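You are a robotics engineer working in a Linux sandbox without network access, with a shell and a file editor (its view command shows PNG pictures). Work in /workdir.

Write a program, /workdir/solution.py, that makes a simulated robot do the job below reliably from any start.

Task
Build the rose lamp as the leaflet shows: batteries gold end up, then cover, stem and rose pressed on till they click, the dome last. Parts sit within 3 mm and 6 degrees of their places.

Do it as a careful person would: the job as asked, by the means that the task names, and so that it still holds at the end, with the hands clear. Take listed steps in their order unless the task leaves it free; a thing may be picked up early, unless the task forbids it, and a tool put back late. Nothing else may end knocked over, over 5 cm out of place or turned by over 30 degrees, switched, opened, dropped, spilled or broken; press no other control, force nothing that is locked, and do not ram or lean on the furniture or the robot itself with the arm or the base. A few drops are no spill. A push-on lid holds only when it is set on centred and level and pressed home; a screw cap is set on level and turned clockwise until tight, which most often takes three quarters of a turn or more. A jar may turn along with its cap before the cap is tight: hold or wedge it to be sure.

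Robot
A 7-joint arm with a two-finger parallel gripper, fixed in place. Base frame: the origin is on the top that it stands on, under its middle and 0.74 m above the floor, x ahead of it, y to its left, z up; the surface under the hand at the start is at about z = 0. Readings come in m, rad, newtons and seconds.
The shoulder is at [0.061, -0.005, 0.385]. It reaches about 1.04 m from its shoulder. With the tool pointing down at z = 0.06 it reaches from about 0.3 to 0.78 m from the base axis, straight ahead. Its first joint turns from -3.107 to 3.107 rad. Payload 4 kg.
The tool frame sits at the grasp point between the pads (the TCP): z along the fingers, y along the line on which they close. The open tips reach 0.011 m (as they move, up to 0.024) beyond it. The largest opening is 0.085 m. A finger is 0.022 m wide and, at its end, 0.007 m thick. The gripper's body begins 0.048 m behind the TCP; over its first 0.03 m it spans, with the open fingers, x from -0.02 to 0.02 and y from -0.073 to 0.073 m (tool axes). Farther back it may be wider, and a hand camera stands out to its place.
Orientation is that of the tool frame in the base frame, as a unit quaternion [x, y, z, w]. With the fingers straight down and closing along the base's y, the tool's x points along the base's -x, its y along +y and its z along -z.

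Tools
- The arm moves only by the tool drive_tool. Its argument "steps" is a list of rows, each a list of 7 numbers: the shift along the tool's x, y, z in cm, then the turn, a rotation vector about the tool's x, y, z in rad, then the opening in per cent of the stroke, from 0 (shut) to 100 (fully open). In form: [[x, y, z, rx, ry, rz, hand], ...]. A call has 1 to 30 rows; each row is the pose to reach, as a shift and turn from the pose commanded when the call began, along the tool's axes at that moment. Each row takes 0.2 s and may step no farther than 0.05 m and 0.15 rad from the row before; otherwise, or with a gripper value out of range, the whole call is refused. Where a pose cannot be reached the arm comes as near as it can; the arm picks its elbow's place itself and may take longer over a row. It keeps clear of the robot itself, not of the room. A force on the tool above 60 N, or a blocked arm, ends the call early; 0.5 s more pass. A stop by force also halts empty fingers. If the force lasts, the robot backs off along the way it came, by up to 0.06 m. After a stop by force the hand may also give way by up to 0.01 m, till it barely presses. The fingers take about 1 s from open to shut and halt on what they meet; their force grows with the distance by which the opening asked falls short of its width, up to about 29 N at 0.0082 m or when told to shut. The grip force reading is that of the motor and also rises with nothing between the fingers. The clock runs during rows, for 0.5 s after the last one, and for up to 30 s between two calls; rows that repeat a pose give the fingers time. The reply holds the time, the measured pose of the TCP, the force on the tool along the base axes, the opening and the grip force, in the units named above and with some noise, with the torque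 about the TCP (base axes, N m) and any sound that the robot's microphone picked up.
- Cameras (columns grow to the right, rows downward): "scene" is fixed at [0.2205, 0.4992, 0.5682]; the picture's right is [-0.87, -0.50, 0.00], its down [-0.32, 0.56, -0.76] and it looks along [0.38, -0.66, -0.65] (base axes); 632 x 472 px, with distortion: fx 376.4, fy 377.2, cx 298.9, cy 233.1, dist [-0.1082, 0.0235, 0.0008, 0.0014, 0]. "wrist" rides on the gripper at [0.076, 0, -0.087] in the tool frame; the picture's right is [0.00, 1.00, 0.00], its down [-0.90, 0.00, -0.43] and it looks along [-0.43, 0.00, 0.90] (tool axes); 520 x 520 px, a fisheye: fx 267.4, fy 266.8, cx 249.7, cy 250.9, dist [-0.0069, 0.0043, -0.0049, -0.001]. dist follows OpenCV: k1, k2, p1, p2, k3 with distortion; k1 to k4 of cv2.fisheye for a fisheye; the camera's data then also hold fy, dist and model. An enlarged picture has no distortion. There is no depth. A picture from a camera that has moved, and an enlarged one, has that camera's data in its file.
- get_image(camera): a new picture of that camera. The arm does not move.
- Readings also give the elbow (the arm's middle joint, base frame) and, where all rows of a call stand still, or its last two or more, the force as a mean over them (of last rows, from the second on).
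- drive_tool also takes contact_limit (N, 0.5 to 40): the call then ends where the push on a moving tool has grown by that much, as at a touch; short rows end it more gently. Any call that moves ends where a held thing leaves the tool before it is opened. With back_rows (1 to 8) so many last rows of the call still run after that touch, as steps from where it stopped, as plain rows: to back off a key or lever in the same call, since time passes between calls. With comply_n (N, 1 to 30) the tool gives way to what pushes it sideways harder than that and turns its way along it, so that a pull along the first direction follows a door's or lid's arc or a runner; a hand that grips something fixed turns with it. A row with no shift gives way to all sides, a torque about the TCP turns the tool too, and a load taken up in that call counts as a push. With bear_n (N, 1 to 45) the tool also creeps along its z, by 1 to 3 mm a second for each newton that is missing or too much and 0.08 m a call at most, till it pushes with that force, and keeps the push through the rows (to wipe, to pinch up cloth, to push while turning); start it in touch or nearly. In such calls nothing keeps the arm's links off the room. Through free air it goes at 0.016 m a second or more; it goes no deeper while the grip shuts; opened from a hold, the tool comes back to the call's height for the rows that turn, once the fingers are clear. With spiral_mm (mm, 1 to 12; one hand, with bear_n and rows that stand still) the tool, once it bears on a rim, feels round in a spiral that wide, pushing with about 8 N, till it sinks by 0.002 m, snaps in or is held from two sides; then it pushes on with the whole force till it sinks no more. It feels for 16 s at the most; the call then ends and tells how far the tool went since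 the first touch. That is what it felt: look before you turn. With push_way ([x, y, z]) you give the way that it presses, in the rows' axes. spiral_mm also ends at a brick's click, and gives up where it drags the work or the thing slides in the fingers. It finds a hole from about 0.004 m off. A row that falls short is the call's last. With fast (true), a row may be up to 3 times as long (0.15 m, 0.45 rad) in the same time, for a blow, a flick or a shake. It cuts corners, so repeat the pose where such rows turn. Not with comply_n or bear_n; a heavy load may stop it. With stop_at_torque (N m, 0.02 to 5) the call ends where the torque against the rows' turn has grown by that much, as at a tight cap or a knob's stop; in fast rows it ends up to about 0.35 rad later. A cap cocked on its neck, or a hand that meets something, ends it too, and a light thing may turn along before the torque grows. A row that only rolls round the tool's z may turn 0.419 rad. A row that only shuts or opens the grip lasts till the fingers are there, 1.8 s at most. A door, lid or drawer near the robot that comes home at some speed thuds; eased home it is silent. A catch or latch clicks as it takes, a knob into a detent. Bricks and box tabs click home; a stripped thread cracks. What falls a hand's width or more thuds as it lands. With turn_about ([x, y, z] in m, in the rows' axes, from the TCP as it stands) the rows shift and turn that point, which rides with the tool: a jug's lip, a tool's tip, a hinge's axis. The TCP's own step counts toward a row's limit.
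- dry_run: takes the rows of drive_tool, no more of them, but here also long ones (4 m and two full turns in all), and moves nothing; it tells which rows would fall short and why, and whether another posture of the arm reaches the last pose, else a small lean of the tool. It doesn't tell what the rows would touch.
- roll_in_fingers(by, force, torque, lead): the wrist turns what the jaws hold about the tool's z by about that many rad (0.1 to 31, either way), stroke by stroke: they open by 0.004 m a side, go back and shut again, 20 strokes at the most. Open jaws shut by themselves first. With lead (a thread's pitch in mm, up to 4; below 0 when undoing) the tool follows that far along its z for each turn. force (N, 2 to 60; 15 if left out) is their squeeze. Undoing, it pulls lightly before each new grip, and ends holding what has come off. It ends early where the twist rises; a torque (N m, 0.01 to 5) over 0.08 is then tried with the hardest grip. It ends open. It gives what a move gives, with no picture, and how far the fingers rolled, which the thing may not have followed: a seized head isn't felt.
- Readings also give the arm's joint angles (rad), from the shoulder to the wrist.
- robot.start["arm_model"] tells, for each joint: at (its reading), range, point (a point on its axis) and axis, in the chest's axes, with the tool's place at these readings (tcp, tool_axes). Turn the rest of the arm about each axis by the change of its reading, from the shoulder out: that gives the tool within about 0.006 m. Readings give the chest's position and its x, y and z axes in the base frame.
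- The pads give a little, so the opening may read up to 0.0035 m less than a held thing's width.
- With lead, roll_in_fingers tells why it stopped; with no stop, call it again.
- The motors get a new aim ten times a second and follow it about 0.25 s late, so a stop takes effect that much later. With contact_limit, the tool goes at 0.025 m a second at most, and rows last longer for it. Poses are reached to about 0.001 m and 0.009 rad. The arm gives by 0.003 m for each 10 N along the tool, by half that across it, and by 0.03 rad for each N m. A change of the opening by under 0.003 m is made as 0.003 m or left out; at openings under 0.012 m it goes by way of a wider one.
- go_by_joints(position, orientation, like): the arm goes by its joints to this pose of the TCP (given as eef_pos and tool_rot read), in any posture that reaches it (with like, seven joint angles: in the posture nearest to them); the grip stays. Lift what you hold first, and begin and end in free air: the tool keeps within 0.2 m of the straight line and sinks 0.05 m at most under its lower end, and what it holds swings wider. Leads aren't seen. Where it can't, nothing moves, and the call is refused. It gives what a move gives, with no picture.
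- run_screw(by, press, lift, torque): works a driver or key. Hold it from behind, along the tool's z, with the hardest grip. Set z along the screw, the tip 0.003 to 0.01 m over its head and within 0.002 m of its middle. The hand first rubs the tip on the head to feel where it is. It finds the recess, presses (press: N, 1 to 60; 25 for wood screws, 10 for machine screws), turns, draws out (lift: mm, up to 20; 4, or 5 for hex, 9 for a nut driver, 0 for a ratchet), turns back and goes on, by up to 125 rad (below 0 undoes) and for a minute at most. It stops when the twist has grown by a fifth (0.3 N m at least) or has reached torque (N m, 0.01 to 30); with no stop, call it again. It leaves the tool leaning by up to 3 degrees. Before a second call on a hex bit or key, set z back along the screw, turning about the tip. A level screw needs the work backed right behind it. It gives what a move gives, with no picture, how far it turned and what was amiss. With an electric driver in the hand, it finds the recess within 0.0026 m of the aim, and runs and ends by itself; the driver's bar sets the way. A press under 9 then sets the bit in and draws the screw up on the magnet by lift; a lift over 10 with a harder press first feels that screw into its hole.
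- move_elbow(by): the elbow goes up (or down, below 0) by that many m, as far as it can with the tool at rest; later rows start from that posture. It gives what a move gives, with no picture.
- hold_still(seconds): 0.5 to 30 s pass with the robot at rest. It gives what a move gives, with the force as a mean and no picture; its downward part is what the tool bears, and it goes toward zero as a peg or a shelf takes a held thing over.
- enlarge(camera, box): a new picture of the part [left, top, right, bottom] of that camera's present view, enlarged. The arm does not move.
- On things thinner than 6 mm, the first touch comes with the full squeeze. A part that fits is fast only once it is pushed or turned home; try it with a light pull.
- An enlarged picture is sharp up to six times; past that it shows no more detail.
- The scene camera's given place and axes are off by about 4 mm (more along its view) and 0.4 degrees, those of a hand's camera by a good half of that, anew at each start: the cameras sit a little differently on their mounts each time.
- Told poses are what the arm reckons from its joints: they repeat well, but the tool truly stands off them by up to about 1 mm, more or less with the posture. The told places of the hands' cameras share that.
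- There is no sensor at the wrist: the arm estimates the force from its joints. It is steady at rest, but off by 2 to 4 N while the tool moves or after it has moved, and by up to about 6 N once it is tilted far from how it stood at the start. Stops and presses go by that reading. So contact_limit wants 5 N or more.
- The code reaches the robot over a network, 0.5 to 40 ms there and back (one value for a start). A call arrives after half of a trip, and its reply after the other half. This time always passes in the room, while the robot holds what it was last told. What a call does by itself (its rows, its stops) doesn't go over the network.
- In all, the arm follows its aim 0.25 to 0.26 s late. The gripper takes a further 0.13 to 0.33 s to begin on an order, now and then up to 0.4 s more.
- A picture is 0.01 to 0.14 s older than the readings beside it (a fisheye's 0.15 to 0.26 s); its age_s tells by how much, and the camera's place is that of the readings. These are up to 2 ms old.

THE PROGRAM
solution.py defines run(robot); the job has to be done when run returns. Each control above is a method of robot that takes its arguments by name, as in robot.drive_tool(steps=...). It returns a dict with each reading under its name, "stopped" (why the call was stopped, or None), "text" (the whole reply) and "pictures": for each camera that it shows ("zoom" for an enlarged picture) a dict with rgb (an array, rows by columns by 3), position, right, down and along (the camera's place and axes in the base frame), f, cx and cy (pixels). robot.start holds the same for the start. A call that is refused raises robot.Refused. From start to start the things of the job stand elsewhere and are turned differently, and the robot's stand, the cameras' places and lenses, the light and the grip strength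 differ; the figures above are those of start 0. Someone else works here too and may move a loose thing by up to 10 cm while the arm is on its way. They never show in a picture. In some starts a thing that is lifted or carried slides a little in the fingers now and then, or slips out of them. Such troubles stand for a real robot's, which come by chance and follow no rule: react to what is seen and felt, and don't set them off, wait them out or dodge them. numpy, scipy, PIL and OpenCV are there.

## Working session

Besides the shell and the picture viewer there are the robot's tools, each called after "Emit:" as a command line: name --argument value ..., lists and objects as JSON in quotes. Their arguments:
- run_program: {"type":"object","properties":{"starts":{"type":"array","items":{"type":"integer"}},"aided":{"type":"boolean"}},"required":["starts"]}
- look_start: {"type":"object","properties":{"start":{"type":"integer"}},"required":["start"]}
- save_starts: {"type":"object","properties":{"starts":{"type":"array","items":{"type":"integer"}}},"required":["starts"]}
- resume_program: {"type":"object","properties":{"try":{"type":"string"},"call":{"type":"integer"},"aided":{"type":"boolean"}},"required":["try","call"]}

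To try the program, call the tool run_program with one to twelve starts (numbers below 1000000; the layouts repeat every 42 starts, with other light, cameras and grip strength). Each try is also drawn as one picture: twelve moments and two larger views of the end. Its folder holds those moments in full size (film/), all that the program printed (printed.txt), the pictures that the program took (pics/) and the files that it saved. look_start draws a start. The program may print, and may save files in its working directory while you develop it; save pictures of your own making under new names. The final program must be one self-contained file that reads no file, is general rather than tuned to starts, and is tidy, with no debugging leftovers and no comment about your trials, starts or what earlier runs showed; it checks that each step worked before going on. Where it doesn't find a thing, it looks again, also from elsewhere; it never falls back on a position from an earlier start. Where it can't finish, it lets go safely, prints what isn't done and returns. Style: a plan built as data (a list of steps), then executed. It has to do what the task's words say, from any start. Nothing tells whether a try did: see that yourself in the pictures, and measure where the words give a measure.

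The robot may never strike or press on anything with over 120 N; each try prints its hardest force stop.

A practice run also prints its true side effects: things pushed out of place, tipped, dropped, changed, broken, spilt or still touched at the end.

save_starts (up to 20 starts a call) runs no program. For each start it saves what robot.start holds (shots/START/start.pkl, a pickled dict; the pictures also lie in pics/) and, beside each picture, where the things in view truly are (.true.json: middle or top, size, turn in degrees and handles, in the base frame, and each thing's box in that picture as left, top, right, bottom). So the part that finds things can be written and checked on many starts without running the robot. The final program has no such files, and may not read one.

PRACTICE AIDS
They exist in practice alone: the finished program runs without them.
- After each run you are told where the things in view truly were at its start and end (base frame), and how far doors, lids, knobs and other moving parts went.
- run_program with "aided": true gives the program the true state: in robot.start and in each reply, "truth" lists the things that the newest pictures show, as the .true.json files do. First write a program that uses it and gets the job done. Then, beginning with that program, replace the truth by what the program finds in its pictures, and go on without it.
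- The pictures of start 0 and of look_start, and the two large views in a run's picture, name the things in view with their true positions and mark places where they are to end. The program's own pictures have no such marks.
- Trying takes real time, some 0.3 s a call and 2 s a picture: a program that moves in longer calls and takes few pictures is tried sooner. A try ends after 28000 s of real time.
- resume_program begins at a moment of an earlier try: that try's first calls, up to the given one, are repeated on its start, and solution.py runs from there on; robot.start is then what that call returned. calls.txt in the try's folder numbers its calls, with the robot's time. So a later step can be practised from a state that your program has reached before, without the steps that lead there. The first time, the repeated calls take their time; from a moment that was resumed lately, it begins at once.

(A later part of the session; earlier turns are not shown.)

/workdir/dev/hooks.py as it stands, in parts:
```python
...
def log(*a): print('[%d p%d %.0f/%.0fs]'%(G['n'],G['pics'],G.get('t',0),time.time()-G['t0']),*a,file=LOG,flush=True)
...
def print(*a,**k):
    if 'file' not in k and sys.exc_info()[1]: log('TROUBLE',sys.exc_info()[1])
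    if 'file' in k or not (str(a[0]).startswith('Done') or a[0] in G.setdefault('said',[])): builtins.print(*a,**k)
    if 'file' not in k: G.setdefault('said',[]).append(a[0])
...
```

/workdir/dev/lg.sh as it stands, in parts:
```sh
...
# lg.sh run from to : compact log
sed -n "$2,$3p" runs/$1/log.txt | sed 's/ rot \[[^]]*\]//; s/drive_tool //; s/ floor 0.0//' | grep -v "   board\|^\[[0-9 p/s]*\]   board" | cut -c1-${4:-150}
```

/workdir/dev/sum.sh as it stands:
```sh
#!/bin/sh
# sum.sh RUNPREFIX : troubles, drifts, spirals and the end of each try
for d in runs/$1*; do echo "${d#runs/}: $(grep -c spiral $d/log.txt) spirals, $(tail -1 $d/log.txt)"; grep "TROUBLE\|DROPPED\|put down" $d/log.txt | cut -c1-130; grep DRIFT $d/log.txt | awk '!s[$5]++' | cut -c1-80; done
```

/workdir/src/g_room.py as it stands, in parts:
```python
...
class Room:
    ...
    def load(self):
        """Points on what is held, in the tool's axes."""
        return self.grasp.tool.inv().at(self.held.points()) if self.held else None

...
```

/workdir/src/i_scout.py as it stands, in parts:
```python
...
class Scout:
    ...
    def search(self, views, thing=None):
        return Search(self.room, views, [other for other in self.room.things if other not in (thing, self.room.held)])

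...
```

```bash
cd /workdir; sh dev/sum.sh 030; for s in 92 88; do echo == $s; sed -n '/STEP press the rose/,$p' runs/030_start$s/log.txt | sed 's/drive_tool //' | cut -c1-190 | head -24; done
```

```text
030_start85: 0 spirals, [631 p142 996/1160s] end stray 0.072 shelf 0.097
030_start86: 1 spirals, [595 p132 976/1116s] end stray 0.071 shelf 0.116
[141 p33 254/354s]    DRIFT battery [0.7 0.1 3. ] -0
030_start87: 1 spirals, [644 p145 1054/1153s] end stray 0.071 shelf 0.112
[333 p76 558/718s]   put down c0.0 lean 5 roll -0 ease 0.78 op 60 [449.1 459.    6. ] [-0.9  0.5  0. ]
030_start88: 0 spirals, [691 p159 1151/1317s] end stray 0.092 shelf 0.115
[601 p138 1022/1228s]    DRIFT rose [0.  0.7 1.6] -8
030_start89: 3 spirals, [722 p169 1178/1213s] end stray 0.078 shelf 0.129
[81 p20 142/238s] TROUBLE the battery has slid in the fingers
[88 p22 148/249s] TROUBLE the battery has slid in the fingers
[94 p24 154/257s] TROUBLE the battery has slid in the fingers
[420 p99 658/763s] TROUBLE the part slipped out of the fingers
[548 p128 896/966s] TROUBLE the leaf does not go in
[570 p134 936/1021s] TROUBLE the leaf touched down early
[74 p17 135/225s]    DRIFT battery [ 2.  -0.1  4.9] -1
[533 p125 846/925s]    DRIFT leaf [4.2 0.  9.9] 0
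030_start90: 0 spirals, [644 p147 1050/1080s] end stray 0.094 shelf 0.106
030_start91: 1 spirals, [880 p199 1498/1395s] end stray 0.078 shelf 0.117
[334 p75 580/677s] TROUBLE a part is no longer where it was
[521 p124 945/1035s]   put down c0.4 lean 20 roll 0 ease 0.29 op 28 [381.  330.9   6. ] [-0.5  0.9  0. ]
030_start92: 2 spirals, [625 p142 951/1047s] end stray 0.075 shelf 0.090
[536 p121 824/933s]    DRIFT rose [-0.3 -0.1  1.8] -8
030_start93: 2 spirals, [651 p149 1043/1166s] end stray 0.072 shelf 0.129
[145 p35 235/341s] TROUBLE the battery has slid in the fingers
[330 p77 527/733s]   put down c0.2 lean 20 roll 0 ease 0.83 op 28 [449.1 459.    6. ] [-0.9  0.5  0. ]
030_start94: 0 spirals, [667 p144 1061/1147s] end stray 0.072 shelf 0.112
030_start95: 0 spirals, [703 p162 1109/1181s] end stray 0.082 shelf 0.080
[614 p139 977/1080s] TROUBLE a part is no longer where it was
030_start96: 1 spirals, [687 p152 1121/1176s] end stray 0.076 shelf 0.095
[366 p83 618/785s]   put down c0.0 lean 5 roll 0 ease 0.78 op 60 [419.  489.1   6. ] [ 0.5 -0.9  0. ]
== 92
[502 p113 769/882s] STEP press the rose on
[514 p117 786/894s]   board 4 share 0.80 moved [ 0.  -0.3 -0. ] rot [-0.  -0.   0.1]
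[520 p119 796/917s]   measure rose True floor 0.0 share 0.37 err[-0.5  0.8  1.3] tilt 8/0 yaw 0/-168.0 
[520 p119 796/918s]   pick rose w43 c0.1 lean 2 roll -0 ease 0.45 op 59 to [335.4 174.1  93. ]
[533 p120 819/927s]   picked: last look share 0.33 moved [0.1 0.3 0. ] rot [ 0.  0. -0.] op 42.9 g 38.4
[533 p120 819/927s]   insert c0.1 lean 10 roll -0 ease 0.46 op 59
[536 p121 824/933s]    hold share 0.32 best 0.32 moved [ 1.  -0.2 -0. ] rot [ 0.  -0.2 -0. ] err[1.2 0.8 1.8] tilt 0/8 yaw 107/-61.0
[536 p121 824/933s]    DRIFT rose [-0.3 -0.1  1.8] -8
[538 p122 825/935s]    base share 0.81 moved [-0.3  0.5  0. ] rot [ 0.   0.  -0.1] err[0.  1.5 0. ] tilt 0/0 yaw 4/4.0
[541 p123 828/940s]    hold share 0.32 best 0.32 moved [ 0.2  0.1 -0.4] rot [-0.1 -0.   0. ] err[1.2 1.1 1.3] tilt 0/7 yaw 107/-61.0
[541 p123 828/940s]    DRIFT rose [-0.2  0.2  1.3] -7
[543 p124 830/942s]    base share 0.87 moved [ 0.3 -0.2  0. ] rot [ 0.  -0.  -0.1] err[0.3 1.3 0. ] tilt 0/0 yaw 4/4.0
[548 p124 835/946s]       {'contact_limit': 9} p [336.4 174.7 146.3] F [-1.3, 2.6, 0.5] op 42.9  touch 
[549 p124 841/950s]       {'bear_n': 14, 'spiral_mm': 4} p [338.8 176.3 139.8] F [-0.4, 2.1, 2.4] op 42.9  it sank and bears again, or is held from two sides 
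[550 p124 844/952s]       {'bear_n': 14} p [339.6 176.8 138.5] F [-0.5, 1.2, 13.2] op 42.9  
[551 p124 846/954s]       {'bear_n': 18} p [340.3 177.4 135. ] F [-1.7, 1.8, 18.5] op 42.9  snap
[551 p124 846/954s]   inserted True left [4.3 2.7 1.9] F [-1.7, 1.8, 18.5]
[562 p127 860/966s]   seated 2.3 0.9 3.7 shares 0.31 0.38 err[-0.2  1.3 -0. ] tilt 4/4 yaw 4/-61.0
[562 p127 860/966s] STEP set the dome over it all
[571 p130 871/978s]   board 3 share 0.80 moved [ 1.   0.1 -0. ] rot [-0. -0. -0.]
[579 p132 883/994s]   measure dome True floor 0.0 share 0.45 err[ 0.9  0.5 -0.5] tilt 0/0 yaw -0/-125.0 
[579 p132 883/995s]   pick dome w20 c0.1 lean 10 roll -0 ease 0.52 op 36 to [335.6 173.3  27. ]
[589 p133 899/1002s]   picked: last look share 0.47 moved [-0.1  0.1 -0. ] rot [ 0. -0.  0.] op 19.5 g 39.4
[589 p133 899/1002s]   insert c0.1 lean 10 roll -0 ease 0.49 op 36
== 88
[566 p131 963/1190s] STEP press the rose on
[576 p134 977/1201s]   board 3 share 0.73 moved [ 0.  -0.2 -0. ] rot [-0.  -0.  -0.1]
[583 p136 990/1211s]   measure rose True floor 0.018 share 0.34 err[0.8 0.6 1.1] tilt 8/0 yaw 0/135.0 
[583 p136 990/1212s]   pick rose w43 c0.1 lean 12 roll -0 ease 0.44 op 59 to [302.4 -58.7  93. ]
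[596 p137 1013/1221s]   picked: last look share 0.29 moved [-0.  0. -0.] rot [ 0. -0.  0.] op 42.9 g 34.0
[596 p137 1013/1221s]   insert c0.2 lean 20 roll -0 ease 0.38 op 59
[601 p138 1022/1228s]    hold share 0.17 best 0.38 moved [-0.1  0.1  0. ] rot [-0. -0.  0.] err[0.4 0.4 1.7] tilt 0/8 yaw 179/-46.0
[601 p138 1022/1228s]    DRIFT rose [0.  0.7 1.6] -8
[603 p139 1024/1231s]    base share 0.75 moved [-1.3  0.1  0. ] rot [0.  0.  0.1] err[0.3 0.4 0. ] tilt 0/0 yaw -1/-1.0
[606 p140 1027/1235s]    hold share 0.19 best 0.36 moved [-0.5  0.3  0.5] rot [-0.  -0.8  0. ] err[-0.2  0.5  1.2] tilt 1/8 yaw 179/-46.0
[606 p140 1027/1235s]    DRIFT rose [0.2 0.9 1.6] -8
[608 p141 1028/1237s]    base share 0.84 moved [ 0.1 -0.2  0. ] rot [-0.   0.  -0.1] err[0.4 0.2 0. ] tilt 0/0 yaw -1/-1.0
[611 p141 1034/1241s]       {'contact_limit': 9} p [307.2 -59.9 140.6] F [2.0, 2.5, 0.7] op 42.9  touch 
[612 p141 1036/1242s]       {'bear_n': 14} p [307.6 -59.8 138.4] F [2.0, 2.9, 14.8] op 42.9  
[613 p141 1038/1244s]       {'bear_n': 18} p [308.2 -60.3 134.7] F [1.7, 2.4, 17.4] op 42.9  snap
[613 p141 1038/1244s]   inserted True left [ 2.3 -1.1  0.8] F [1.7, 2.4, 17.4]
[626 p144 1055/1255s]   seated 2.1 1.3 2.7 shares 0.31 0.31 err[ 0.9 -0.1  0.3] tilt 3/4 yaw -1/-46.0
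[626 p144 1055/1255s] STEP set the dome over it all
[635 p147 1067/1263s]   board 3 share 0.89 moved [-0.3 -0.1 -0. ] rot [-0.   0.  -0.1]
[645 p149 1082/1272s]   measure dome True floor 0.0 share 0.47 err[ 1.1  0.3 -0.5] tilt 0/0 yaw 0/-164.0 
[645 p149 1082/1272s]   pick dome w20 c0.1 lean 10 roll 0 ease 0.42 op 36 to [301.9 -58.4  27. ]
[656 p150 1100/1280s]   picked: last look share 0.46 moved [-0.1  0.3 -0. ] rot [0. 0. 0.] op 19.8 g 34.5
[656 p150 1100/1280s]   insert c0.2 lean 10 roll -0 ease 0.25 op 36
[659 p151 1105/1284s]    hold share 0.57 best 0.57 moved [-0.1  0.2 -0.3] rot [-0.1 -0.3  0. ] err[ 0.5  0.2 -0.1] tilt 0/0 yaw 61/-103.0
```

```bash
cd /workdir; sed -n '/STEP press the stem/,/STEP push leaf 1/p' runs/030_start91/log.txt | sed 's/drive_tool //' | cut -c1-170; echo; sed -n '/STEP push leaf 1/,/STEP press the rose/p' runs/030_start89/log.txt | sed 's/drive_tool //' | cut -c1-170
```

```text
[313 p69 541/630s] STEP press the stem on
[319 p71 550/639s]   board 2 share 0.59 moved [-0.1  0.2 -0. ] rot [-0.  0.  0.]
[327 p73 564/658s]   measure dome True floor 0.0 share 0.51 err[ 0.2 -0.9 -0.5] tilt 0/0 yaw 0/90.0 
[334 p75 580/677s]   measure stem False floor 0.0 share 0.00 err[-59.8 -56.1  -0. ] tilt 90/91 yaw 161/40.0 
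[334 p75 580/677s] TROUBLE a part is no longer where it was
[343 p77 593/687s]   board 2 share 0.64 moved [-0.5 -0.8 -0. ] rot [-0.   0.   0.1]
[356 p81 609/707s]   found 6 ['stem[483 724   6]'] missing []
[362 p83 622/721s]   measure stem True floor 0.0 share 0.56 err[ 0.7 -0.6  0. ] tilt 90/91 yaw 128/40.0 
[362 p83 622/727s]   drag stem [477.  717.4  36.7] [-90.   0.   0.]
[365 p83 630/729s]       {'contact_limit': 5} p [477.5 717.4  72.8] F [0.5, -0.3, -2.7] op 0.0  touch 
[366 p83 636/730s]       {'bear_n': 5} p [389.7 718.3  26.8] F [4.6, -1.3, 4.9] op 0.0  
[367 p83 637/731s]   dragged [ 0.2 -0.1 24.5]
[373 p85 646/740s]   board 2 share 0.74 moved [ 3.2 -0.4 -0. ] rot [0.  0.  0.1]
[379 p87 658/753s]   measure stem False floor 0.0 share 0.00 err[-89.4  -1.2   0. ] tilt 90/91 yaw 128/40.0 
[393 p91 676/769s]   found 6 ['stem[482 725   6]'] missing []
[399 p93 689/781s]   measure stem True floor 0.0 share 0.57 err[ 0.5 -0.6  0. ] tilt 90/91 yaw 128/40.0 
[399 p93 689/786s]   drag stem [476.8 717.4  36.7] [-90.   0.   0.]
[402 p93 702/790s]       {'contact_limit': 5} p [476.9 717.5  55.7] F [0.3, 0.6, -1.0] op 0.0  touch 
[403 p93 707/791s]       {'bear_n': 5} p [391.  719.   26.5] F [6.7, 0.0, 7.9] op 0.0  
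[404 p93 708/792s]   dragged [ 0.   0.2 23.1]
[410 p95 718/801s]   board 2 share 0.73 moved [-0.2 -0.3 -0. ] rot [0.  0.  0.1]
[417 p97 731/814s]   measure stem False floor 0.0 share 0.00 err[-89.9  -0.6   0. ] tilt 90/91 yaw 129/40.0 
[431 p101 750/834s]   found 6 ['stem[482 726   6]'] missing []
[437 p103 763/846s]   measure stem True floor 0.0 share 0.52 err[ 0.5 -0.5  0. ] tilt 90/91 yaw 128/40.0 
[437 p103 763/851s]   drag stem [476.9 717.5  36.7] [-90.   0.   0.]
[441 p103 781/856s]       {'contact_limit': 5} p [477.5 717.3  35.7] F [0.0, -0.8, 1.3] op 0.0  touch 
[442 p103 786/858s]       {'bear_n': 5} p [389.3 718.1  26.9] F [3.0, -0.1, 3.7] op 0.0  
[443 p103 788/858s]   dragged [ 0.1 -0.5 25.6]
[449 p105 797/867s]   board 2 share 0.73 moved [ 0.4  0.4 -0. ] rot [ 0.   0.  -0.1]
[456 p107 811/879s]   measure stem False floor 0.0 share 0.00 err[-90.5  -0.2   0. ] tilt 90/91 yaw 127/39.0 
[468 p111 826/895s]   found 6 ['stem[485 725   6]'] missing []
[474 p113 840/907s]   measure stem True floor 0.0 share 0.82 err[0.4 0.1 0. ] tilt 90/91 yaw 129/39.0 
[474 p113 840/913s]   drag stem [477.7 718.   36.7] [-90.   0.   0.]
[478 p113 858/917s]       {'contact_limit': 5} p [478.4 717.8  36.2] F [-0.7, 1.0, -0.5] op 0.0  touch 
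[479 p113 863/918s]       {'bear_n': 5} p [391.4 718.9  26.7] F [4.3, -1.1, 4.8] op 0.0  
[480 p113 865/919s]   dragged [ 0.5 -1.2 23.6]
[486 p115 874/927s]   board 2 share 0.75 moved [-0.2 -0.  -0. ] rot [0. 0. 0.]
[492 p117 887/940s]   measure stem False floor 0.0 share 0.00 err[-85.9   1.2   0. ] tilt 90/91 yaw 129/39.0 
[504 p121 904/955s]   found 6 ['stem[481 724   6]'] missing []
[510 p123 917/967s]   measure stem True floor 0.0 share 0.47 err[ 0.6 -0.6  0. ] tilt 90/91 yaw 125/39.0 
[510 p123 917/1000s]   pick stem w12 c2.1 lean 25 roll 15 ease 0.11 op 28 to [389.1 339.    6. ]
[521 p124 945/1009s]   picked: last look share 0.55 moved [ 0.1  0.3 -0. ] rot [-0.  -0.   1.1] op 11.9 g 34.3
[521 p124 945/1035s]   put down c0.4 lean 20 roll 0 ease 0.29 op 28 [381.  330.9   6. ] [-0.5  0.9  0. ]
[528 p125 964/1046s]    hold share 0.80 best 0.80 moved [-0.6 -0.4  0. ] rot [ 0.1  0.  -0.2] err[-0.6 -0.4 -2.2] tilt 90/91 yaw 120/32.0
[541 p127 987/1058s]   board 2 share 0.77 moved [-1.7 -0.3 -0. ] rot [ 0.   0.  -0.3]
[551 p129 1004/1075s]   measure dome True floor 0.0 share 0.50 err[-0.1 -0.9 -0.5] tilt 0/0 yaw 0/90.0 
[559 p131 1018/1090s]   measure stem True floor 0.0 share 0.51 err[-0.6 -0.7  0. ] tilt 90/91 yaw 120/31.0 
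[559 p131 1018/1092s]   pick stem w12 c0.6 lean 40 roll -0 ease 0.41 op 28 to [217.8 285.3  60. ]
[574 p132 1044/1103s]   picked: last look share 0.37 moved [-0.  -0.1  0. ] rot [ 0.   0.  -1.4] op 11.5 g 34.1
[574 p132 1044/1103s]   insert c0.8 lean 50 roll -0 ease 0.76 op 28
[593 p133 1063/1118s]    hold share 0.68 best 0.68 moved [-0.6 -0.1  1.3] rot [ 0.2  0.2 -0.3] err[-2.5 -0.5 -0.1] tilt 0/2 yaw -175/51.0
[595 p134 1064/1120s]    base share 0.63 moved [-1.9 -0.9  0. ] rot [-0.  0. -0.] err[-1.1 -1.5 -0. ] tilt 0/0 yaw 172/172.0
[598 p135 1068/1125s]    hold share 0.55 best 0.70 moved [-0.2  0.2 -0.1] rot [-0.2 -0.2  0.2] err[-2.3 -1.3 -0.2] tilt 0/2 yaw -175/51.0
[600 p136 1069/1127s]    base share 0.60 moved [-1.4 -0.1  0. ] rot [-0.  0. -0.] err[-1.6 -1.6 -0. ] tilt 0/0 yaw 172/172.0
[605 p136 1077/1131s]       {'contact_limit': 9} p [239.6 286.7 102.1] F [1.8, -1.8, 2.2] op 11.5  touch 
[606 p136 1079/1133s]       {'bear_n': 14} p [239.6 286.9  97.6] F [2.2, -1.9, 14.0] op 11.5  snap
[606 p136 1079/1133s]   inserted True left [ 0.3  0.4 -0.1] F [2.2, -1.9, 14.0]
[619 p139 1097/1146s]   seated 0.5 0.6 1.1 shares 0.59 0.59 err[ 0.3 -0.6  0.6] tilt 1/2 yaw 172/51.0
[619 p139 1097/1146s] STEP push leaf 1 into its slot

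[385 p91 595/701s] STEP push leaf 1 into its slot
[394 p94 608/718s]   board 3 share 0.83 moved [-0.  0. -0.] rot [-0.  0. -0.]
[402 p96 623/738s]   measure leaf True floor 0.018 share 0.75 err[ 1.1  0.1 -0. ] tilt 0/0 yaw 0/180.0 
[408 p98 634/754s]   measure leaf True floor 0.018 share 0.65 err[0.8 0.  0. ] tilt 0/0 yaw 0/180.0 
[408 p98 634/754s]   pick leaf w2 c0.2 lean 20 roll 0 ease 0.66 op 18 to [ 317.7 -151.7   22. ]
[420 p99 658/763s]       {} p [ 646.1 -295.3  124.3] F [-0.6, 1.4, -0.9] op 0.0  the held thing left the tool 
[420 p99 658/763s] TROUBLE the part slipped out of the fingers
[432 p102 674/776s]   board 3 share 0.78 moved [-0.1  0.  -0. ] rot [ 0.  -0.  -0.1]
[444 p106 689/796s]   found 7 ['leaf[ 646 -300   42]'] missing []
[452 p108 706/815s]   measure leaf True floor 0.018 share 0.56 err[0.7 0.3 0. ] tilt 0/0 yaw 0/-180.0 
[452 p108 706/815s]   pick leaf w2 c0.2 lean 20 roll -0 ease 0.67 op 18 to [ 317.7 -151.7   22. ]
[464 p109 731/825s]   picked: last look share 0.63 moved [-0.1 -0.1  0. ] rot [0.  0.  0.5] op 2.2 g 25.9
[464 p109 731/825s]   insert c0.2 lean 20 roll -0 ease 0.53 op 18
[467 p110 738/830s]    hold share 0.49 best 0.49 moved [-1.5 -0.2 -0.1] rot [-0.  -0.7 -0.1] err[-0.2  0.4  0.4] tilt 1/0 yaw -132/48.0
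[469 p111 739/833s]    base share 0.69 moved [-0.4 -0.2  0. ] rot [ 0.  -0.   0.4] err[0.9 0.1 0. ] tilt 0/0 yaw 48/48.0
[472 p112 742/836s]    hold share 0.39 best 0.41 moved [ 0.8 -0.1 -0. ] rot [-0.   0.4  0. ] err[-0.3  1.  -0.6] tilt 0/0 yaw -132/48.0
[474 p113 743/839s]    base share 0.79 moved [ 0.1 -0.3 -0. ] rot [ 0.   0.  -0.1] err[ 0.9 -0.1  0. ] tilt 0/0 yaw 48/48.0
[480 p113 754/845s]       {'bear_n': 9} p [ 321.3 -156.2   99.9] F [-2.2, -1.5, 10.5] op 2.2  
[480 p113 754/845s]   inserted False left [-0.1  0.2  0.3] F [-2.2, -1.5, 10.5]
[494 p116 774/864s]   seated 0.3 0.4 0.4 shares 0.42 0.37 err[ 0.5 -0.1  0.5] tilt 0/0 yaw 49/48.0
[494 p116 774/864s] STEP push leaf 2 into its slot
[506 p119 789/878s]   board 3 share 0.93 moved [ 1.8 -1.5 -0. ] rot [-0.   0.  -0.2]
[513 p121 804/898s]   measure rose True floor 0.0 share 0.30 err[ 1.2 -0.   0. ] tilt 0/0 yaw 0/17.0 
[519 p123 820/912s]   measure leaf True floor 0.018 share 0.72 err[ 0.7 -0.   0. ] tilt 0/0 yaw -0/-180.0 
[519 p123 820/912s]   pick leaf w2 c0.2 lean 20 roll 0 ease 0.58 op 18 to [368.6 -96.8  22. ]
[530 p124 839/919s]   picked: last look share 0.71 moved [0. 0. 0.] rot [-0.  -0.   0.1] op 2.2 g 25.2
[530 p124 839/919s]   insert c0.2 lean 20 roll -0 ease 0.60 op 18
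[533 p125 846/925s]    hold share 0.35 best 0.59 moved [ 0.2 -0.1 -0. ] rot [0.2 0.1 0.1] err[-0.5  0.4 10.4] tilt 0/0 yaw -132/48.0
[533 p125 846/925s]    DRIFT leaf [4.2 0.  9.9] 0
[535 p126 847/927s]    base share 0.83 moved [0.2 1.5 0. ] rot [ 0.  -0.   0.2] err[0.5 0.4 0. ] tilt 0/0 yaw 48/48.0
[538 p127 851/930s]    hold share 0.24 best 0.32 moved [0.5 0.3 0.1] rot [-0.3  0.2 -0. ] err[-0.2 -0.5  9.9] tilt 0/1 yaw -132/48.0
[538 p127 851/930s]    DRIFT leaf [ 3.8 -0.3  9.6] -1
[540 p128 852/932s]    base share 0.79 moved [-0.1  0.   0. ] rot [0.  0.  0.2] err[0.4 0.4 0. ] tilt 0/0 yaw 48/48.0
[544 p128 857/936s]       {'contact_limit': 9} p [373.2 -98.9 111.3] F [1.6, -0.8, 0.4] op 2.2  touch 
[545 p128 874/949s]       {'bear_n': 9, 'spiral_mm': 4} p [373.2 -98.6 111. ] F [-0.2, 0.5, 8.8] op 2.2  
[546 p128 877/950s]       {'bear_n': 9} p [373.2 -98.7 111. ] F [-0.3, 0.3, 8.7] op 2.2  
[547 p128 894/964s]       {'bear_n': 9, 'spiral_mm': 4} p [373.1 -99.5 110.4] F [-3.3, 3.7, 9.9] op 2.2  
[548 p128 896/966s]       {'bear_n': 12} p [373.2 -99.7 110.4] F [-3.6, 3.5, 11.5] op 2.2  
[548 p128 896/966s] TROUBLE the leaf does not go in
[564 p132 923/1012s]   measure base True floor 0.0 share 0.56 err[1.5 0.2 0. ] tilt 0/0 yaw 46/46.0 [ 1.8  3.8  1.7  6.7 -3.7 -0.7]
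[564 p132 923/1012s]   insert c0.2 lean 20 roll -0 ease 0.61 op 18
[567 p133 932/1017s]    hold share 0.51 best 0.61 moved [-0.7 -0.4 -0. ] rot [-0.  -0.3 -0.1] err[-0.5  0.9  9.7] tilt 0/1 yaw -134/46.0
[567 p133 932/1017s]    DRIFT leaf [4.2 0.2 9. ] -1
[569 p134 933/1019s]    base share 0.83 moved [-0.6  0.3  0. ] rot [0.  0.  0.4] err[1.1 0.4 0. ] tilt 0/0 yaw 46/46.0
[570 p134 936/1021s]       {'contact_limit': 7} p [ 374.7 -101.   122. ] F [-0.1, -0.7, 1.3] op 2.2  touch 
[570 p134 936/1021s] TROUBLE the leaf touched down early
[573 p134 939/1023s]   insert c0.2 lean 20 roll -0 ease 0.61 op 18
[576 p135 942/1026s]    hold share 0.63 best 0.63 moved [ 0.2 -0.2  0.1] rot [ 0.   0.1 -0.1] err[0.4 0.4 0.3] tilt 0/1 yaw -133/46.0
[578 p136 943/1028s]    base share 0.82 moved [0.1 0.2 0. ] rot [ 0.  -0.  -0.1] err[1.2 0.6 0. ] tilt 0/0 yaw 46/46.0
[581 p137 946/1031s]    hold share 0.57 best 0.61 moved [ 0.4  0.2 -0.1] rot [-0.1  0.2 -0.1] err[0.5 0.8 0.1] tilt 0/0 yaw -133/46.0
[583 p138 947/1034s]    base share 0.87 moved [0.1 0.  0. ] rot [0.  0.  0.4] err[1.2 0.6 0. ] tilt 0/0 yaw 47/46.0
[588 p138 953/1037s]       {'contact_limit': 9} p [ 374.8 -100.2  121.3] F [0.1, 0.6, 1.2] op 2.2  touch 
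[589 p138 971/1053s]       {'bear_n': 9, 'spiral_mm': 4} p [ 375.4 -100.8  110.6] F [-3.8, 2.8, 6.8] op 2.2  
[590 p138 974/1055s]       {'bear_n': 9} p [ 375.5 -101.1  110.6] F [-4.0, 3.8, 9.3] op 2.2  
[590 p138 974/1055s]   inserted False left [ 0.6 -0.6  0.5] F [-4.0, 3.8, 9.3]
[602 p141 993/1069s]   seated 0.9 -0.1 0.5 shares 0.48 0.47 err[ 1.1  0.5 -0.1] tilt 1/0 yaw 47/46.0
[602 p141 993/1069s] STEP press the rose on
```

```bash
cd /workdir; for n in rose cover stem battery leaf; do echo "== $n"; grep -H "measure $n True" runs/02[4-9]*/log.txt runs/03*/log.txt | python3 -c "
import sys,re
n=0
for l in sys.stdin:
    m=re.search(r'tilt (\d+)/(\d+)',l); 
    if not m: continue
    a,b=map(int,m.groups()); n+=1
    if min(abs(a-b),abs(180-a-b) if '$n'=='stem' else 999)>4 or (a not in (0,90,180,59,83,128,72) and '$n'!='leaf'): print(l.strip().replace('/log.txt:',' ').replace('runs/','')[:130])
print(n)
"; done
```

```text
== rose
027_start45 [55 p15 103/133s]   measure rose True floor 0.018 share 0.36 err[-0.6  0.1  1.1] tilt 7/0 yaw 0/70.0
030_start88 [153 p35 268/398s]   measure rose True floor 0.018 share 0.37 err[0.4 0.4 1.1] tilt 8/0 yaw 0/135.0
030_start88 [231 p55 402/565s]   measure rose True floor 0.018 share 0.35 err[0.5 0.4 1.1] tilt 8/0 yaw 0/135.0
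030_start88 [300 p72 523/716s]   measure rose True floor 0.018 share 0.35 err[0.4 0.4 1.1] tilt 8/0 yaw 0/135.0
030_start88 [452 p106 778/1046s]   measure rose True floor 0.018 share 0.36 err[0.4 0.4 1.1] tilt 8/0 yaw 0/135.0
030_start88 [583 p136 990/1211s]   measure rose True floor 0.018 share 0.34 err[0.8 0.6 1.1] tilt 8/0 yaw 0/135.0
030_start92 [520 p119 796/917s]   measure rose True floor 0.0 share 0.37 err[-0.5  0.8  1.3] tilt 8/0 yaw 0/-168.0
114
== cover
024_start53 [444 p104 712/772s]   measure cover True floor 0.0 share 0.73 err[0.  0.6 0.3] tilt 21/21 yaw -2/-127.0
025_start60 [73 p19 142/225s]   measure cover True floor 0.0 share 0.57 err[ 0.6 -0.2 -0.2] tilt 155/155 yaw 176/-150.0
029_start101 [335 p78 548/663s]   measure cover True floor 0.034 share 0.58 err[ 1.2  0.7 -0. ] tilt 14/14 yaw -1/-69.0
029_start84 [436 p106 701/857s]   measure cover True floor 0.0 share 0.14 err[ 5.9  7.6 -1. ] tilt 90/29 yaw 56/-158.0
77
== stem
116
== battery
024_start71 [269 p59 425/398s]   measure battery True floor 0.0 share 0.32 err[ -0.5  -6.  -10. ] tilt 90/63 yaw 26/68.0
024_start71 [298 p66 486/484s]   measure battery True floor 0.0 share 0.26 err[ 3.8 -1.6 -4.8] tilt 76/63 yaw 32/68.0
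024_start71 [330 p74 554/592s]   measure battery True floor 0.0 share 0.61 err[0.8 1.1 1.1] tilt 62/63 yaw 42/68.0
210
== leaf
025_start44 [213 p51 366/413s]   measure leaf True floor 0.0 share 0.41 err[ 0.3 -4.2 -6.6] tilt 79/73 yaw -145/-66.0
025_start44 [233 p56 404/438s]   measure leaf True floor 0.0 share 0.45 err[ 0.5 -4.3 -6.6] tilt 79/73 yaw -145/-66.0
025_start44 [323 p78 551/535s]   measure leaf True floor 0.0 share 0.38 err[ 1.1 -7.7 -9.8] tilt 94/73 yaw -136/-66.0
025_start44 [331 p80 564/543s]   measure leaf True floor 0.0 share 0.30 err[-0.6 -9.4 -9.8] tilt 94/73 yaw -137/-66.0
028_start56 [235 p57 394/262s]   measure leaf True floor 0.0 share 0.51 err[ -1.9  -6.2 -11.4] tilt 81/56 yaw -69/-60.0
343
```

```bash
cd /workdir; cat dev/t_loc2.py; cat dev/load.py | head -40
```

```text
from t_loc import *
print(Chain(start(0)).high)
ims=[]
for a in [('025_start44',51,2,'leaf'),('025_start44',56,2,'leaf'),('025_start44',78,2,'leaf'),('025_start44',98,2,'leaf')]: ims+=case(*a)
tile(ims,4,400)
import json,glob,cv2,numpy as np,pickle,sys,os
def src(*names):
    g={}
    code=''.join(open(f).read() for f in sorted(glob.glob('/workdir/src/*.py')) if not names or os.path.basename(f)[0] in names)
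    open('/workdir/tmp/all.py','w').write(code)
    exec(compile(code,'/workdir/tmp/all.py','exec'),g); return g
def data(run,name):
    d=sorted(glob.glob(f'/workdir/runs/{run}*'))[-1]
    f=glob.glob(f'{d}/pics/{name}*.png')[0]
    j=json.load(open(f[:-4]+'.json')); j['rgb']=cv2.imread(f)[:,:,::-1].copy(); return j
def tile(ims,cols,size,out='/workdir/tmp/a.png'):
    r=[]
    for i in ims:
        s=size/max(i.shape[:2]); i=cv2.resize(i,None,fx=s,fy=s,interpolation=cv2.INTER_AREA if s<1 else cv2.INTER_LINEAR)
        o=np.zeros((size,size,3),np.uint8); o[:i.shape[0],:i.shape[1]]=i[:size,:size,::-1]; r.append(o)
    while len(r)%cols: r.append(r[0]*0)
    cv2.imwrite(out,np.vstack([np.hstack(r[i:i+cols]) for i in range(0,len(r),cols)]))
np.set_printoptions(precision=4,suppress=True,linewidth=170)
def overlay(shape,pose,v,blockers=(),col=(0,255,255),im=None):
    im=v.rgb.copy() if im is None else im
    local,n,i,o=shape.outline(v,pose,[*blockers,*v.blockers])
    for p in v.pixels(pose.at(local)): cv2.circle(im,(int(round(p[0]*16)),int(round(p[1]*16))),14,col,-1,cv2.LINE_AA,4)
    return im
def truth(s):
    out={}
    for f in sorted(glob.glob(f'/workdir/shots/{s}/pics/*.true.json')):
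        for t in json.load(open(f))['things']:
            if not any(np.allclose(t['centre'],u['centre']) for u in out.get(t['name'],[])): out.setdefault(t['name'],[]).append(t)
    return out
def start(s): return pickle.load(open(f'/workdir/shots/{s}/start.pkl','rb'))
```

```bash
cd /workdir; ls runs/030_start92; python3 - <<'E'
import re,glob,collections,numpy as np
D=collections.defaultdict(list)
for f in sorted(glob.glob('runs/02[1-9]*/log.txt')+glob.glob('runs/03*/log.txt')):
    step=None; last={}
    for l in open(f):
        if ' STEP ' in l: step=l.split('STEP ')[1].strip()
        m=re.search(r'seated (\S+) (\S+) (\S+) shares.*err\[([^\]]*)\] tilt (\d+)/(\d+)',l)
        if m: last[step]=(float(m[1]),float(m[2]),float(m[3]),int(m[6]),f[5:-8])
    for s,v in last.items():
        k=[n for n in ('battery','cover','stem','leaf','rose','dome') if n in s][0]; D[k].append(v)
for k,v in D.items():
    a=np.array([x[:4] for x in v]); print(k,len(v),'beside p50/p95/max',np.percentile(a[:,0],[50,95,100]).round(1),'above',np.percentile(a[:,1],[0,50,100]).round(1),'true tilt hist',np.bincount(a[:,3].astype(int).clip(0,9)))
    print('   ',[x for x in v if x[3]>=4 or x[0]>2.2][:12])
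E
```

```text
calls.txt
film
film.png
fits.pkl
log.txt
pics
printed.txt
side.pkl
solution.py
battery 180 beside p50/p95/max [0.4 0.9 1.1] above [-0.9  0.   2.2] true tilt hist [180]
    []
cover 57 beside p50/p95/max [0.3 0.7 1. ] above [0.2 0.7 1. ] true tilt hist [57]
    []
stem 54 beside p50/p95/max [0.4 0.7 0.9] above [0.  0.6 2.1] true tilt hist [29 18  5  0  0  0  0  0  0  2]
    [(0.6, 1.0, 0.8, 180, '024_start52'), (0.9, 1.6, 0.8, 180, '029_start103')]
leaf 139 beside p50/p95/max [0.6 1.1 nan] above [-0.6  0.2  nan] true tilt hist [139]
    [(inf, inf, inf, 0, '023_start58'), (inf, inf, inf, 0, '024_start71')]
rose 49 beside p50/p95/max [0.8 1.8 2.3] above [0.2 1.2 2.1] true tilt hist [26 18  2  1  2]
    [(2.1, 1.3, 2.7, 4, '030_start88'), (2.3, 0.9, 3.7, 4, '030_start92')]
dome 48 beside p50/p95/max [0.9 1.9 2. ] above [-1.2 -0.7  0.3] true tilt hist [48]
    []
numpy/lib/_function_base_impl.py:4671: RuntimeWarning: invalid value encountered in subtract
  diff_b_a = subtract(b, a)
```

```bash
cd /workdir; for r in 029_start103 024_start52; do echo == $r; sed -n '/STEP press the stem/,/STEP push leaf 1/p' runs/$r/log.txt | sed 's/drive_tool //' | cut -c1-170;  sed -n '/STEP press the rose/,/STEP set the/p' runs/$r/log.txt | sed 's/drive_tool //' | cut -c1-170 | tail -8; cat runs/$r/printed.txt; done
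```

```text
== 029_start103
[403 p93 642/738s] STEP press the stem on
[409 p95 650/744s]   board 2 share 0.83 moved [-0.4 -2.2 -0. ] rot [-0.  0. -0.]
[419 p97 666/759s]   measure dome True floor 0.0 share 0.49 err[-0.1 -0.1 -0.5] tilt 0/0 yaw -0/-41.0 
[425 p99 678/777s]   measure leaf True floor 0.018 share 0.64 err[-0.9 -0.2  0. ] tilt 0/0 yaw 45/-135.0 
[436 p101 697/793s]   measure stem True floor 0.0 share 0.74 err[-1.  -0.1  0. ] tilt 90/91 yaw 105/-75.0 
[436 p101 697/830s]   pick stem w12 c1.5 lean 22 roll -10 ease 0.12 op 19 to [450.7 111.4  60. ]
[446 p102 726/839s]   picked: last look share 0.46 moved [0.4 0.3 0. ] rot [ 0.  -0.   1.1] op 12.4 g 34.6
[446 p102 726/840s]   insert c1.5 lean 70 roll -0 ease 0.71 op 28
[450 p103 736/851s]    hold share 0.54 best 0.54 moved [-0.1 -0.1  1. ] rot [-0.  -1.2  0.1] err[-0.6 -0.1 -0.5] tilt 1/179 yaw 127/130.0
[450 p103 736/851s]    DRIFT stem [-0.3  0.5  0.6] -179
[452 p104 737/854s]    base share 0.67 moved [ 0.1 -1.   0. ] rot [-0. -0. -0.] err[-0.5  0.   0. ] tilt 0/0 yaw 70/71.0
[455 p105 740/860s]    hold share 0.54 best 0.64 moved [-0.3  0.   0.1] rot [-0.  -0.1  0. ] err[-0.2 -0.1 -0.1] tilt 0/179 yaw 127/130.0
[455 p105 740/860s]    DRIFT stem [-0.2  0.1  0.7] -178
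[457 p106 742/862s]    base share 0.62 moved [ 1.1 -1.  -0. ] rot [-0.  -0.   0.3] err[0.1 0.  0. ] tilt 0/0 yaw 71/71.0
[463 p106 752/868s]       {'bear_n': 14} p [440.2 132.5  92.9] F [-2.5, 4.1, 14.6] op 12.4  
[464 p106 755/871s]       {'bear_n': 18} p [440.4 132.5  92.8] F [-3.3, 3.6, 17.0] op 12.4  
[465 p106 757/873s]       {'bear_n': 22} p [440.5 132.4  92.5] F [-4.0, 3.8, 21.1] op 12.4  
[465 p106 757/873s]   inserted False left [ 0.1 -0.1 -0.6] F [-4.0, 3.8, 21.1]
[478 p109 776/892s]   seated 0.9 0.9 0.5 shares 0.21 0.17 err[0.2 0.7 0.9] tilt 0/180 yaw 70/130.0
[484 p109 794/899s]       {'bear_n': 14} p [452.  112.2 127.4] F [-0.6, -0.2, 14.0] op 0.0  
[485 p109 796/901s]       {'bear_n': 18} p [451.9 112.  127.3] F [-0.6, -0.1, 19.1] op 0.0  
[486 p109 799/902s]       {'bear_n': 22} p [452.8 112.4 127.3] F [0.1, -0.2, 21.9] op 0.0  
[487 p109 801/904s]       {'bear_n': 30} p [453.9 113.  127.5] F [-2.3, 0.2, 30.4] op 0.0  
[498 p112 816/923s]   seated 0.9 1.6 0.8 shares 0.19 0.15 err[0.5 0.9 1.6] tilt 1/180 yaw 70/130.0
[498 p112 816/923s] STEP push leaf 1 into its slot
[699 p156 1151/1204s]   inserted False left [ 1.8 -0.   1. ] F [-3.5, -0.4, 23.3]
[712 p159 1167/1216s]   seated 0.4 1.0 1.7 shares 0.30 0.28 err[0.  0.1 1. ] tilt 2/0 yaw 70/146.0
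[718 p159 1186/1223s]       {'bear_n': 14} p [452.2 111.8 156.3] F [-2.1, 0.2, 13.3] op 0.0  
[719 p159 1188/1225s]       {'bear_n': 18} p [452.3 111.9 156.3] F [-2.3, 0.1, 18.0] op 0.0  
[720 p159 1191/1226s]       {'bear_n': 22} p [452.2 111.8 156.2] F [-2.7, 0.2, 22.0] op 0.0  
[721 p159 1193/1228s]       {'bear_n': 30} p [453.  112.3 156.4] F [-3.5, -0.3, 30.2] op 0.0  
[730 p162 1205/1239s]   seated 0.3 1.8 1.9 shares 0.39 0.39 err[0.1 0.7 1.9] tilt 2/0 yaw 70/146.0
[730 p162 1205/1239s] STEP set the dome over it all
stand battery 1 in its well, gold end up: dropped
stand battery 3 in its well, gold end up: dropped
press the rose on: dropped
== 024_start52
[364 p78 551/531s] STEP press the stem on
[370 p80 560/540s]   board 2 share 0.86 moved [-1.1  0.4 -0. ] rot [0.  0.  0.1]
[378 p82 574/560s]   measure dome True floor 0.0 share 0.54 err[ 0.9 -0.8 -0.5] tilt 0/0 yaw 0/-167.0 
[384 p84 589/579s]   measure stem True floor 0.0 share 0.41 err[ 1.5 -0.5  0. ] tilt 90/91 yaw -153/-153.0 
[384 p84 589/581s]   pick stem w12 c1.0 lean 40 roll -0 ease 0.57 op 19 to [379.1 -43.6  60. ]
[405 p85 618/594s]   picked: last look share 0.36 moved [0.3 0.5 0. ] rot [-0.   0.   0.2] op 11.5 g 39.8
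[409 p85 625/598s] DROPPED stem at [614.8 -37.  118.2]
[409 p85 625/598s] TROUBLE dropped
[416 p87 634/608s]   board 2 share 0.78 moved [ 0.4  0.8 -0. ] rot [ 0.  -0.  -0.1]
[426 p89 650/625s]   measure dome True floor 0.0 share 0.56 err[ 1.  -0.6 -0.5] tilt 0/0 yaw 0/-167.0 
[442 p93 670/645s]   found 6 ['stem[566 -33  24]'] missing []
[450 p95 684/667s]   measure stem True floor 0.018 share 0.59 err[ 1.  -0.5  0. ] tilt 90/91 yaw -177/94.0 
[450 p95 684/703s]   pick stem w12 c0.1 lean 10 roll 0 ease 0.70 op 28 to [640. 162.   6.]
[461 p96 712/715s]   picked: last look share 0.57 moved [-0.1  0.6  0. ] rot [0.  0.  0.9] op 12.2 g 39.8
[461 p96 712/747s]   put down c0.1 lean 10 roll -0 ease 0.72 op 28 [640. 162.   6.] [-0. -1.  0.]
[464 p97 726/755s]    hold share 0.57 best 0.57 moved [-1.1  0.6  0. ] rot [0.  1.4 0.2] err[ 1.4  0.2 -0.8] tilt 91/92 yaw -90/-179.0
[469 p97 736/759s]       {'contact_limit': 5} p [639.3 143.6  27. ] F [0.6, -1.6, 0.0] op 12.2  touch 
[480 p100 751/772s]   board 3 share 0.72 moved [-0.3 -0.1 -0. ] rot [ 0. -0.  0.]
[488 p102 767/785s]   measure dome True floor 0.0 share 0.56 err[ 0.8 -0.8 -0.5] tilt 0/0 yaw 0/-167.0 
[496 p104 783/799s]   measure stem True floor 0.0 share 0.64 err[ 1.9 -0.1  0. ] tilt 90/91 yaw 90/-179.0 
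[496 p104 783/800s]   pick stem w12 c0.6 lean 40 roll -0 ease 0.47 op 28 to [379.1 -43.6  60. ]
[509 p105 806/810s]   picked: last look share 0.36 moved [0.2 0.  0. ] rot [ 0.  -0.   0.1] op 12.2 g 39.9
[509 p105 806/810s]   insert c0.8 lean 50 roll 0 ease 0.80 op 28
[512 p106 812/816s]    hold share 0.50 best 0.51 moved [ 0.  -0.3  0.7] rot [ 0.2 -0.  -0.1] err[-0.3 -1.  -0. ] tilt 1/178 yaw 54/-32.0
[512 p106 812/816s]    DRIFT stem [ 0.4 -0.5 -0.1] -178
[514 p107 813/819s]    base share 0.72 moved [-0.2 -1.5  0. ] rot [-0.  -0.  -0.9] err[ 1.3 -0.6  0. ] tilt 0/0 yaw -20/-19.0
[517 p108 817/824s]    hold share 0.55 best 0.55 moved [ 0.6  0.6 -0.3] rot [-0.4  0.4  0.4] err[ 0.5 -0.1 -0.6] tilt 1/179 yaw 54/-31.0
[517 p108 817/824s]    DRIFT stem [-0.  -0.6  0.4] -179
[519 p109 818/826s]    base share 0.69 moved [-0.3 -0.4  0. ] rot [-0. -0. -0.] err[ 1.2 -0.7  0. ] tilt 0/0 yaw -20/-19.0
[524 p109 824/830s]       {'contact_limit': 9} p [391.9 -27.8 107.3] F [2.9, 0.5, -4.7] op 12.2  touch 
[525 p109 842/844s]       {'bear_n': 14, 'spiral_mm': 4} p [389.1 -28.3  97.3] F [0.1, 1.9, 6.9] op 12.2  
[526 p109 845/846s]       {'bear_n': 14} p [389.3 -28.2  97.3] F [-0.3, 2.8, 13.8] op 12.2  
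[527 p109 847/848s]       {'bear_n': 18} p [389.3 -28.1  97.2] F [0.1, 1.6, 18.5] op 12.2  
[528 p109 850/850s]       {'bear_n': 22} p [389.3 -28.2  97. ] F [-0.1, 1.6, 21.1] op 12.2  
[528 p109 850/850s]   inserted False left [-2.5 -0.5 -1.1] F [-0.1, 1.6, 21.1]
[543 p112 869/867s]   seated 1.2 1.2 0.7 shares 0.29 0.25 err[ 0.7 -0.3  1.2] tilt 1/180 yaw -19/-26.0
[547 p112 882/873s]       {'bear_n': 14} p [378.3 -46.2 128.4] F [-0.6, 0.1, 16.1] op 0.0  
[548 p112 884/875s]       {'bear_n': 18} p [378.3 -46.2 128.4] F [-0.9, 0.1, 16.3] op 0.0  
[549 p112 887/877s]       {'bear_n': 22} p [378.3 -46.2 128.3] F [-0.7, 1.0, 21.0] op 0.0  
[550 p112 889/879s]       {'bear_n': 30} p [378.4 -46.3 128.2] F [-1.9, 1.0, 29.4] op 0.0  
[559 p115 901/895s]   seated 0.6 1.0 0.8 shares 0.27 0.24 err[ 0.7 -0.7  1. ] tilt 1/180 yaw -19/-26.0
[559 p115 901/895s] STEP push leaf 1 into its slot
[808 p168 1298/1214s]   seated 1.5 1.5 4.2 shares 0.40 0.38 err[ 1.2 -0.6  1.5] tilt 4/0 yaw -20/-38.0
[811 p168 1310/1219s]       {'contact_limit': 9} p [379.1 -49.  157.5] F [0.9, -1.0, -1.2] op 0.0  touch 
[812 p168 1313/1222s]       {'bear_n': 14} p [379.6 -48.8 157.3] F [-0.8, -1.5, 13.9] op 0.0  
[813 p168 1316/1224s]       {'bear_n': 18} p [379.7 -48.9 157.4] F [-2.0, -1.1, 18.1] op 0.0  
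[814 p168 1318/1227s]       {'bear_n': 22} p [379.7 -49.1 157.3] F [-2.3, -0.1, 22.2] op 0.0  
[815 p168 1320/1230s]       {'bear_n': 30} p [380.  -49.3 157.2] F [-3.4, 0.0, 30.4] op 0.0  
[824 p171 1331/1240s]   seated 1.7 1.3 4.6 shares 0.39 0.39 err[ 1.6 -0.5  1.4] tilt 5/0 yaw -19/-38.0
[824 p171 1331/1240s] STEP set the dome over it all
stand battery 2 in its well, gold end up: dropped
press the stem on: dropped
push leaf 1 into its slot: dropped
```

```bash
cd /workdir; cat dev/pics.py; ls runs/029_start103/pics | sed -n '195,230p' | grep png; cat dev/t_loc.py; python3 - <<'E'
import json,glob
for s in (3,7):
  for f in sorted(glob.glob(f'/workdir/shots/{s}/pics/*.true.json')):
    for t in json.load(open(f))['things']:
        if 'stem' in t['name']: print(t)
E
```

```text
# usage: pics.py run cols size p1 p2 a-b ...  (p = picture counter of log.txt)
import cv2,glob,numpy as np,sys
d=sorted(glob.glob(f'/workdir/runs/{sys.argv[1]}'))[-1]; cols,size=int(sys.argv[2]),int(sys.argv[3])
f=sorted(glob.glob(f'{d}/pics/*.png'),key=lambda x:int(x.split('/')[-1].split('_')[0]))[1:]
ks=[k for a in sys.argv[4:] for k in range(int(a.split('-')[0]),int(a.split('-')[-1])+1)]
ims=[]
for k in ks:
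    i=cv2.imread(f[k]); s=size/max(i.shape[:2]); i=cv2.resize(i,None,fx=s,fy=s,interpolation=cv2.INTER_AREA)
    o=np.zeros((size,size,3),np.uint8); o[:i.shape[0],:i.shape[1]]=i[:size,:size]
    cv2.putText(o,'p%d '%k+f[k].split('/')[-1][:-4],(4,16),0,0.5,(0,255,255),1); ims.append(o)
while len(ims)%cols: ims.append(ims[0]*0)
cv2.imwrite('/workdir/tmp/a.png',np.vstack([np.hstack(ims[i:i+cols]) for i in range(0,len(ims),cols)]))
459_zoom.png
466_zoom.png
470_zoom.png
473_zoom.png
476_zoom.png
484_zoom.png
489_zoom.png
499_zoom.png
501_zoom.png
504_zoom.png
506_zoom.png
521_zoom.png
526_zoom.png
528_zoom.png
542_zoom.png
547_zoom.png
549_zoom.png
552_wrist.png
# re-run Scout.locate on the pictures of a measure: run, last picture, count, name
from rp import *
def case(run,k,n,name,show=True):
    R=Run(run); L=open(R.d+'/log.txt').read(); F=pickle.load(open(R.d+'/fits.pkl','rb'))
    f=[x for x in F if x[0]==k and x[1]==[name]]; R.mount[:]=f[-1][8]
    m=re.search(r' p%d [^\n]*measure %s \w+ floor ([\d.]+)[^\n]*err\[([^\]]*)\] tilt \d+/(\d+)'%(k,name),L)
    s=Scout.__new__(Scout); s.room=R.room(); b=[x for x in F if x[0]<=k and x[1]==['base']][-1]
    th=Thing(name,Pose(f[-1][4],f[-1][5]),float(m[1])); true=th.centre-np.array(m[2].split(),float)/1000
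    th.pose=Pose(f[0][2],f[0][3]); s.room.things=[Thing('base',Pose(b[4],b[5]))]+([th] if name!='base' else [])
    vs=[R.view(k-j) for j in range(n)]; t0=time.time(); like=s.locate(th,vs); sh=s.refit(th,vs)
    print(run[-7:],k,name,'like %.2f share %.2f'%(like,sh),'floor',th.floor,'err',(1000*(th.centre-true)).round(1),'tilt %.0f/%s'%(np.degrees(angle_between(th.pose.axis,UP)),m[3]),'%.0fs'%(time.time()-t0),flush=True)
    return [over(th.kind.shape,th.pose,v) for v in vs]
if __name__=='__main__':
    ims=[]
    for a in [('023_start43',96,2,'cover'),('023_start47',80,2,'cover'),('023_start47',94,2,'cover'),('023_start71',84,2,'cover'),('023_start71',92,2,'cover'),('023_start53',150,2,'leaf'),('023_start58',144,2,'leaf'),('023_start58',167,2,'leaf'),('023_start60',94,2,'stem'),('023_start60',99,2,'stem')]: ims+=case(*a)
    tile(ims,5,330)
{'name': 'light stem', 'centre': [0.789, 0.316, 0.006], 'size': [0.012, 0.012, 0.044], 'yaw': 127.0, 'tilt': 91, 'foot_top_z': [-0.001, 0.013], 'box': [255, 303, 262, 314]}
{'name': 'light stem', 'centre': [0.789, 0.316, 0.006], 'size': [0.012, 0.012, 0.044], 'yaw': 127.0, 'tilt': 91, 'foot_top_z': [-0.001, 0.013]}
{'name': 'light stem', 'centre': [0.421, 0.672, 0.006], 'size': [0.012, 0.012, 0.044], 'yaw': 166.0, 'tilt': 91, 'foot_top_z': [-0.001, 0.013], 'box': [283, 204, 290, 223]}
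{'name': 'light stem', 'centre': [0.421, 0.672, 0.006], 'size': [0.012, 0.012, 0.044], 'yaw': 166.0, 'tilt': 91, 'foot_top_z': [-0.001, 0.013], 'box': [377, 247, 390, 271]}
```

```bash
cd /workdir; python3 dev/pics.py 029_start103 5 330 100-103 108; cp tmp/a.png tmp/b.png; python3 dev/pics.py 024_start52 5 330 94 95 103 104 106; python3 -c "
import cv2,numpy as np
cv2.imwrite('/workdir/tmp/a.png',np.vstack([cv2.imread('/workdir/tmp/b.png'),cv2.imread('/workdir/tmp/a.png')]))"; cat dev/rp.py
```

```text
from load import *
import time,re
g=src(); globals().update(g)
NAMES={'base':'lamp base','dome':'lamp dome','cover':'battery cover','rose':'lamp rose','leaf':'leaf pick','battery':'battery','stem':'light stem'}
class Run:
    def __init__(s,name):
        s.d=sorted(glob.glob(f'/workdir/runs/{name}'))[-1]; s.s=int(s.d.split('start')[1])
        s.f=sorted(glob.glob(f'{s.d}/pics/*.png'),key=lambda x:(int(x.split('/')[-1].split('_')[0]),x))[1:]
        s.mount=np.zeros(6); s.tint=None; s.tint=s.view(0).tint
    def data(s,k):
        j=json.load(open(s.f[k][:-4]+'.json')); j['rgb']=cv2.imread(s.f[k])[:,:,::-1].copy(); return j
    def view(s,k,op=0.016): return View(s.data(k),s.tint,s.mount,op)
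    def whole(s,a,b): return [s.view(k) for k in range(a,min(b+1,len(s.f))) if 'wrist' in s.f[k]]
    def room(s):
        r=Room(Chain(start(s.s%42 if s.s%42<31 else 0))); vs=s.whole(1,3); r.table=find_table(vs); r.board=find_board(vs)[0]; r.leaflet=find_leaflet(vs,r.table,r.board)[0]; return r
def over(shape,pose,v,blockers=(),col=(0,255,255),im=None):
    im=v.rgb.copy() if im is None else im
    local,n,i,o=shape.outline(v,pose,blockers)
    for p in v.pixels(pose.at(local)): cv2.circle(im,(int(round(p[0]*16)),int(round(p[1]*16))),14,col,-1,cv2.LINE_AA,4)
    return im
def crop(im,c,h):
    c=np.round(c).astype(int); return cv2.copyMakeBorder(im,h+600,h+600,h+600,h+600,0)[c[1]+600:c[1]+2*h+600,c[0]+600:c[0]+2*h+600]
```

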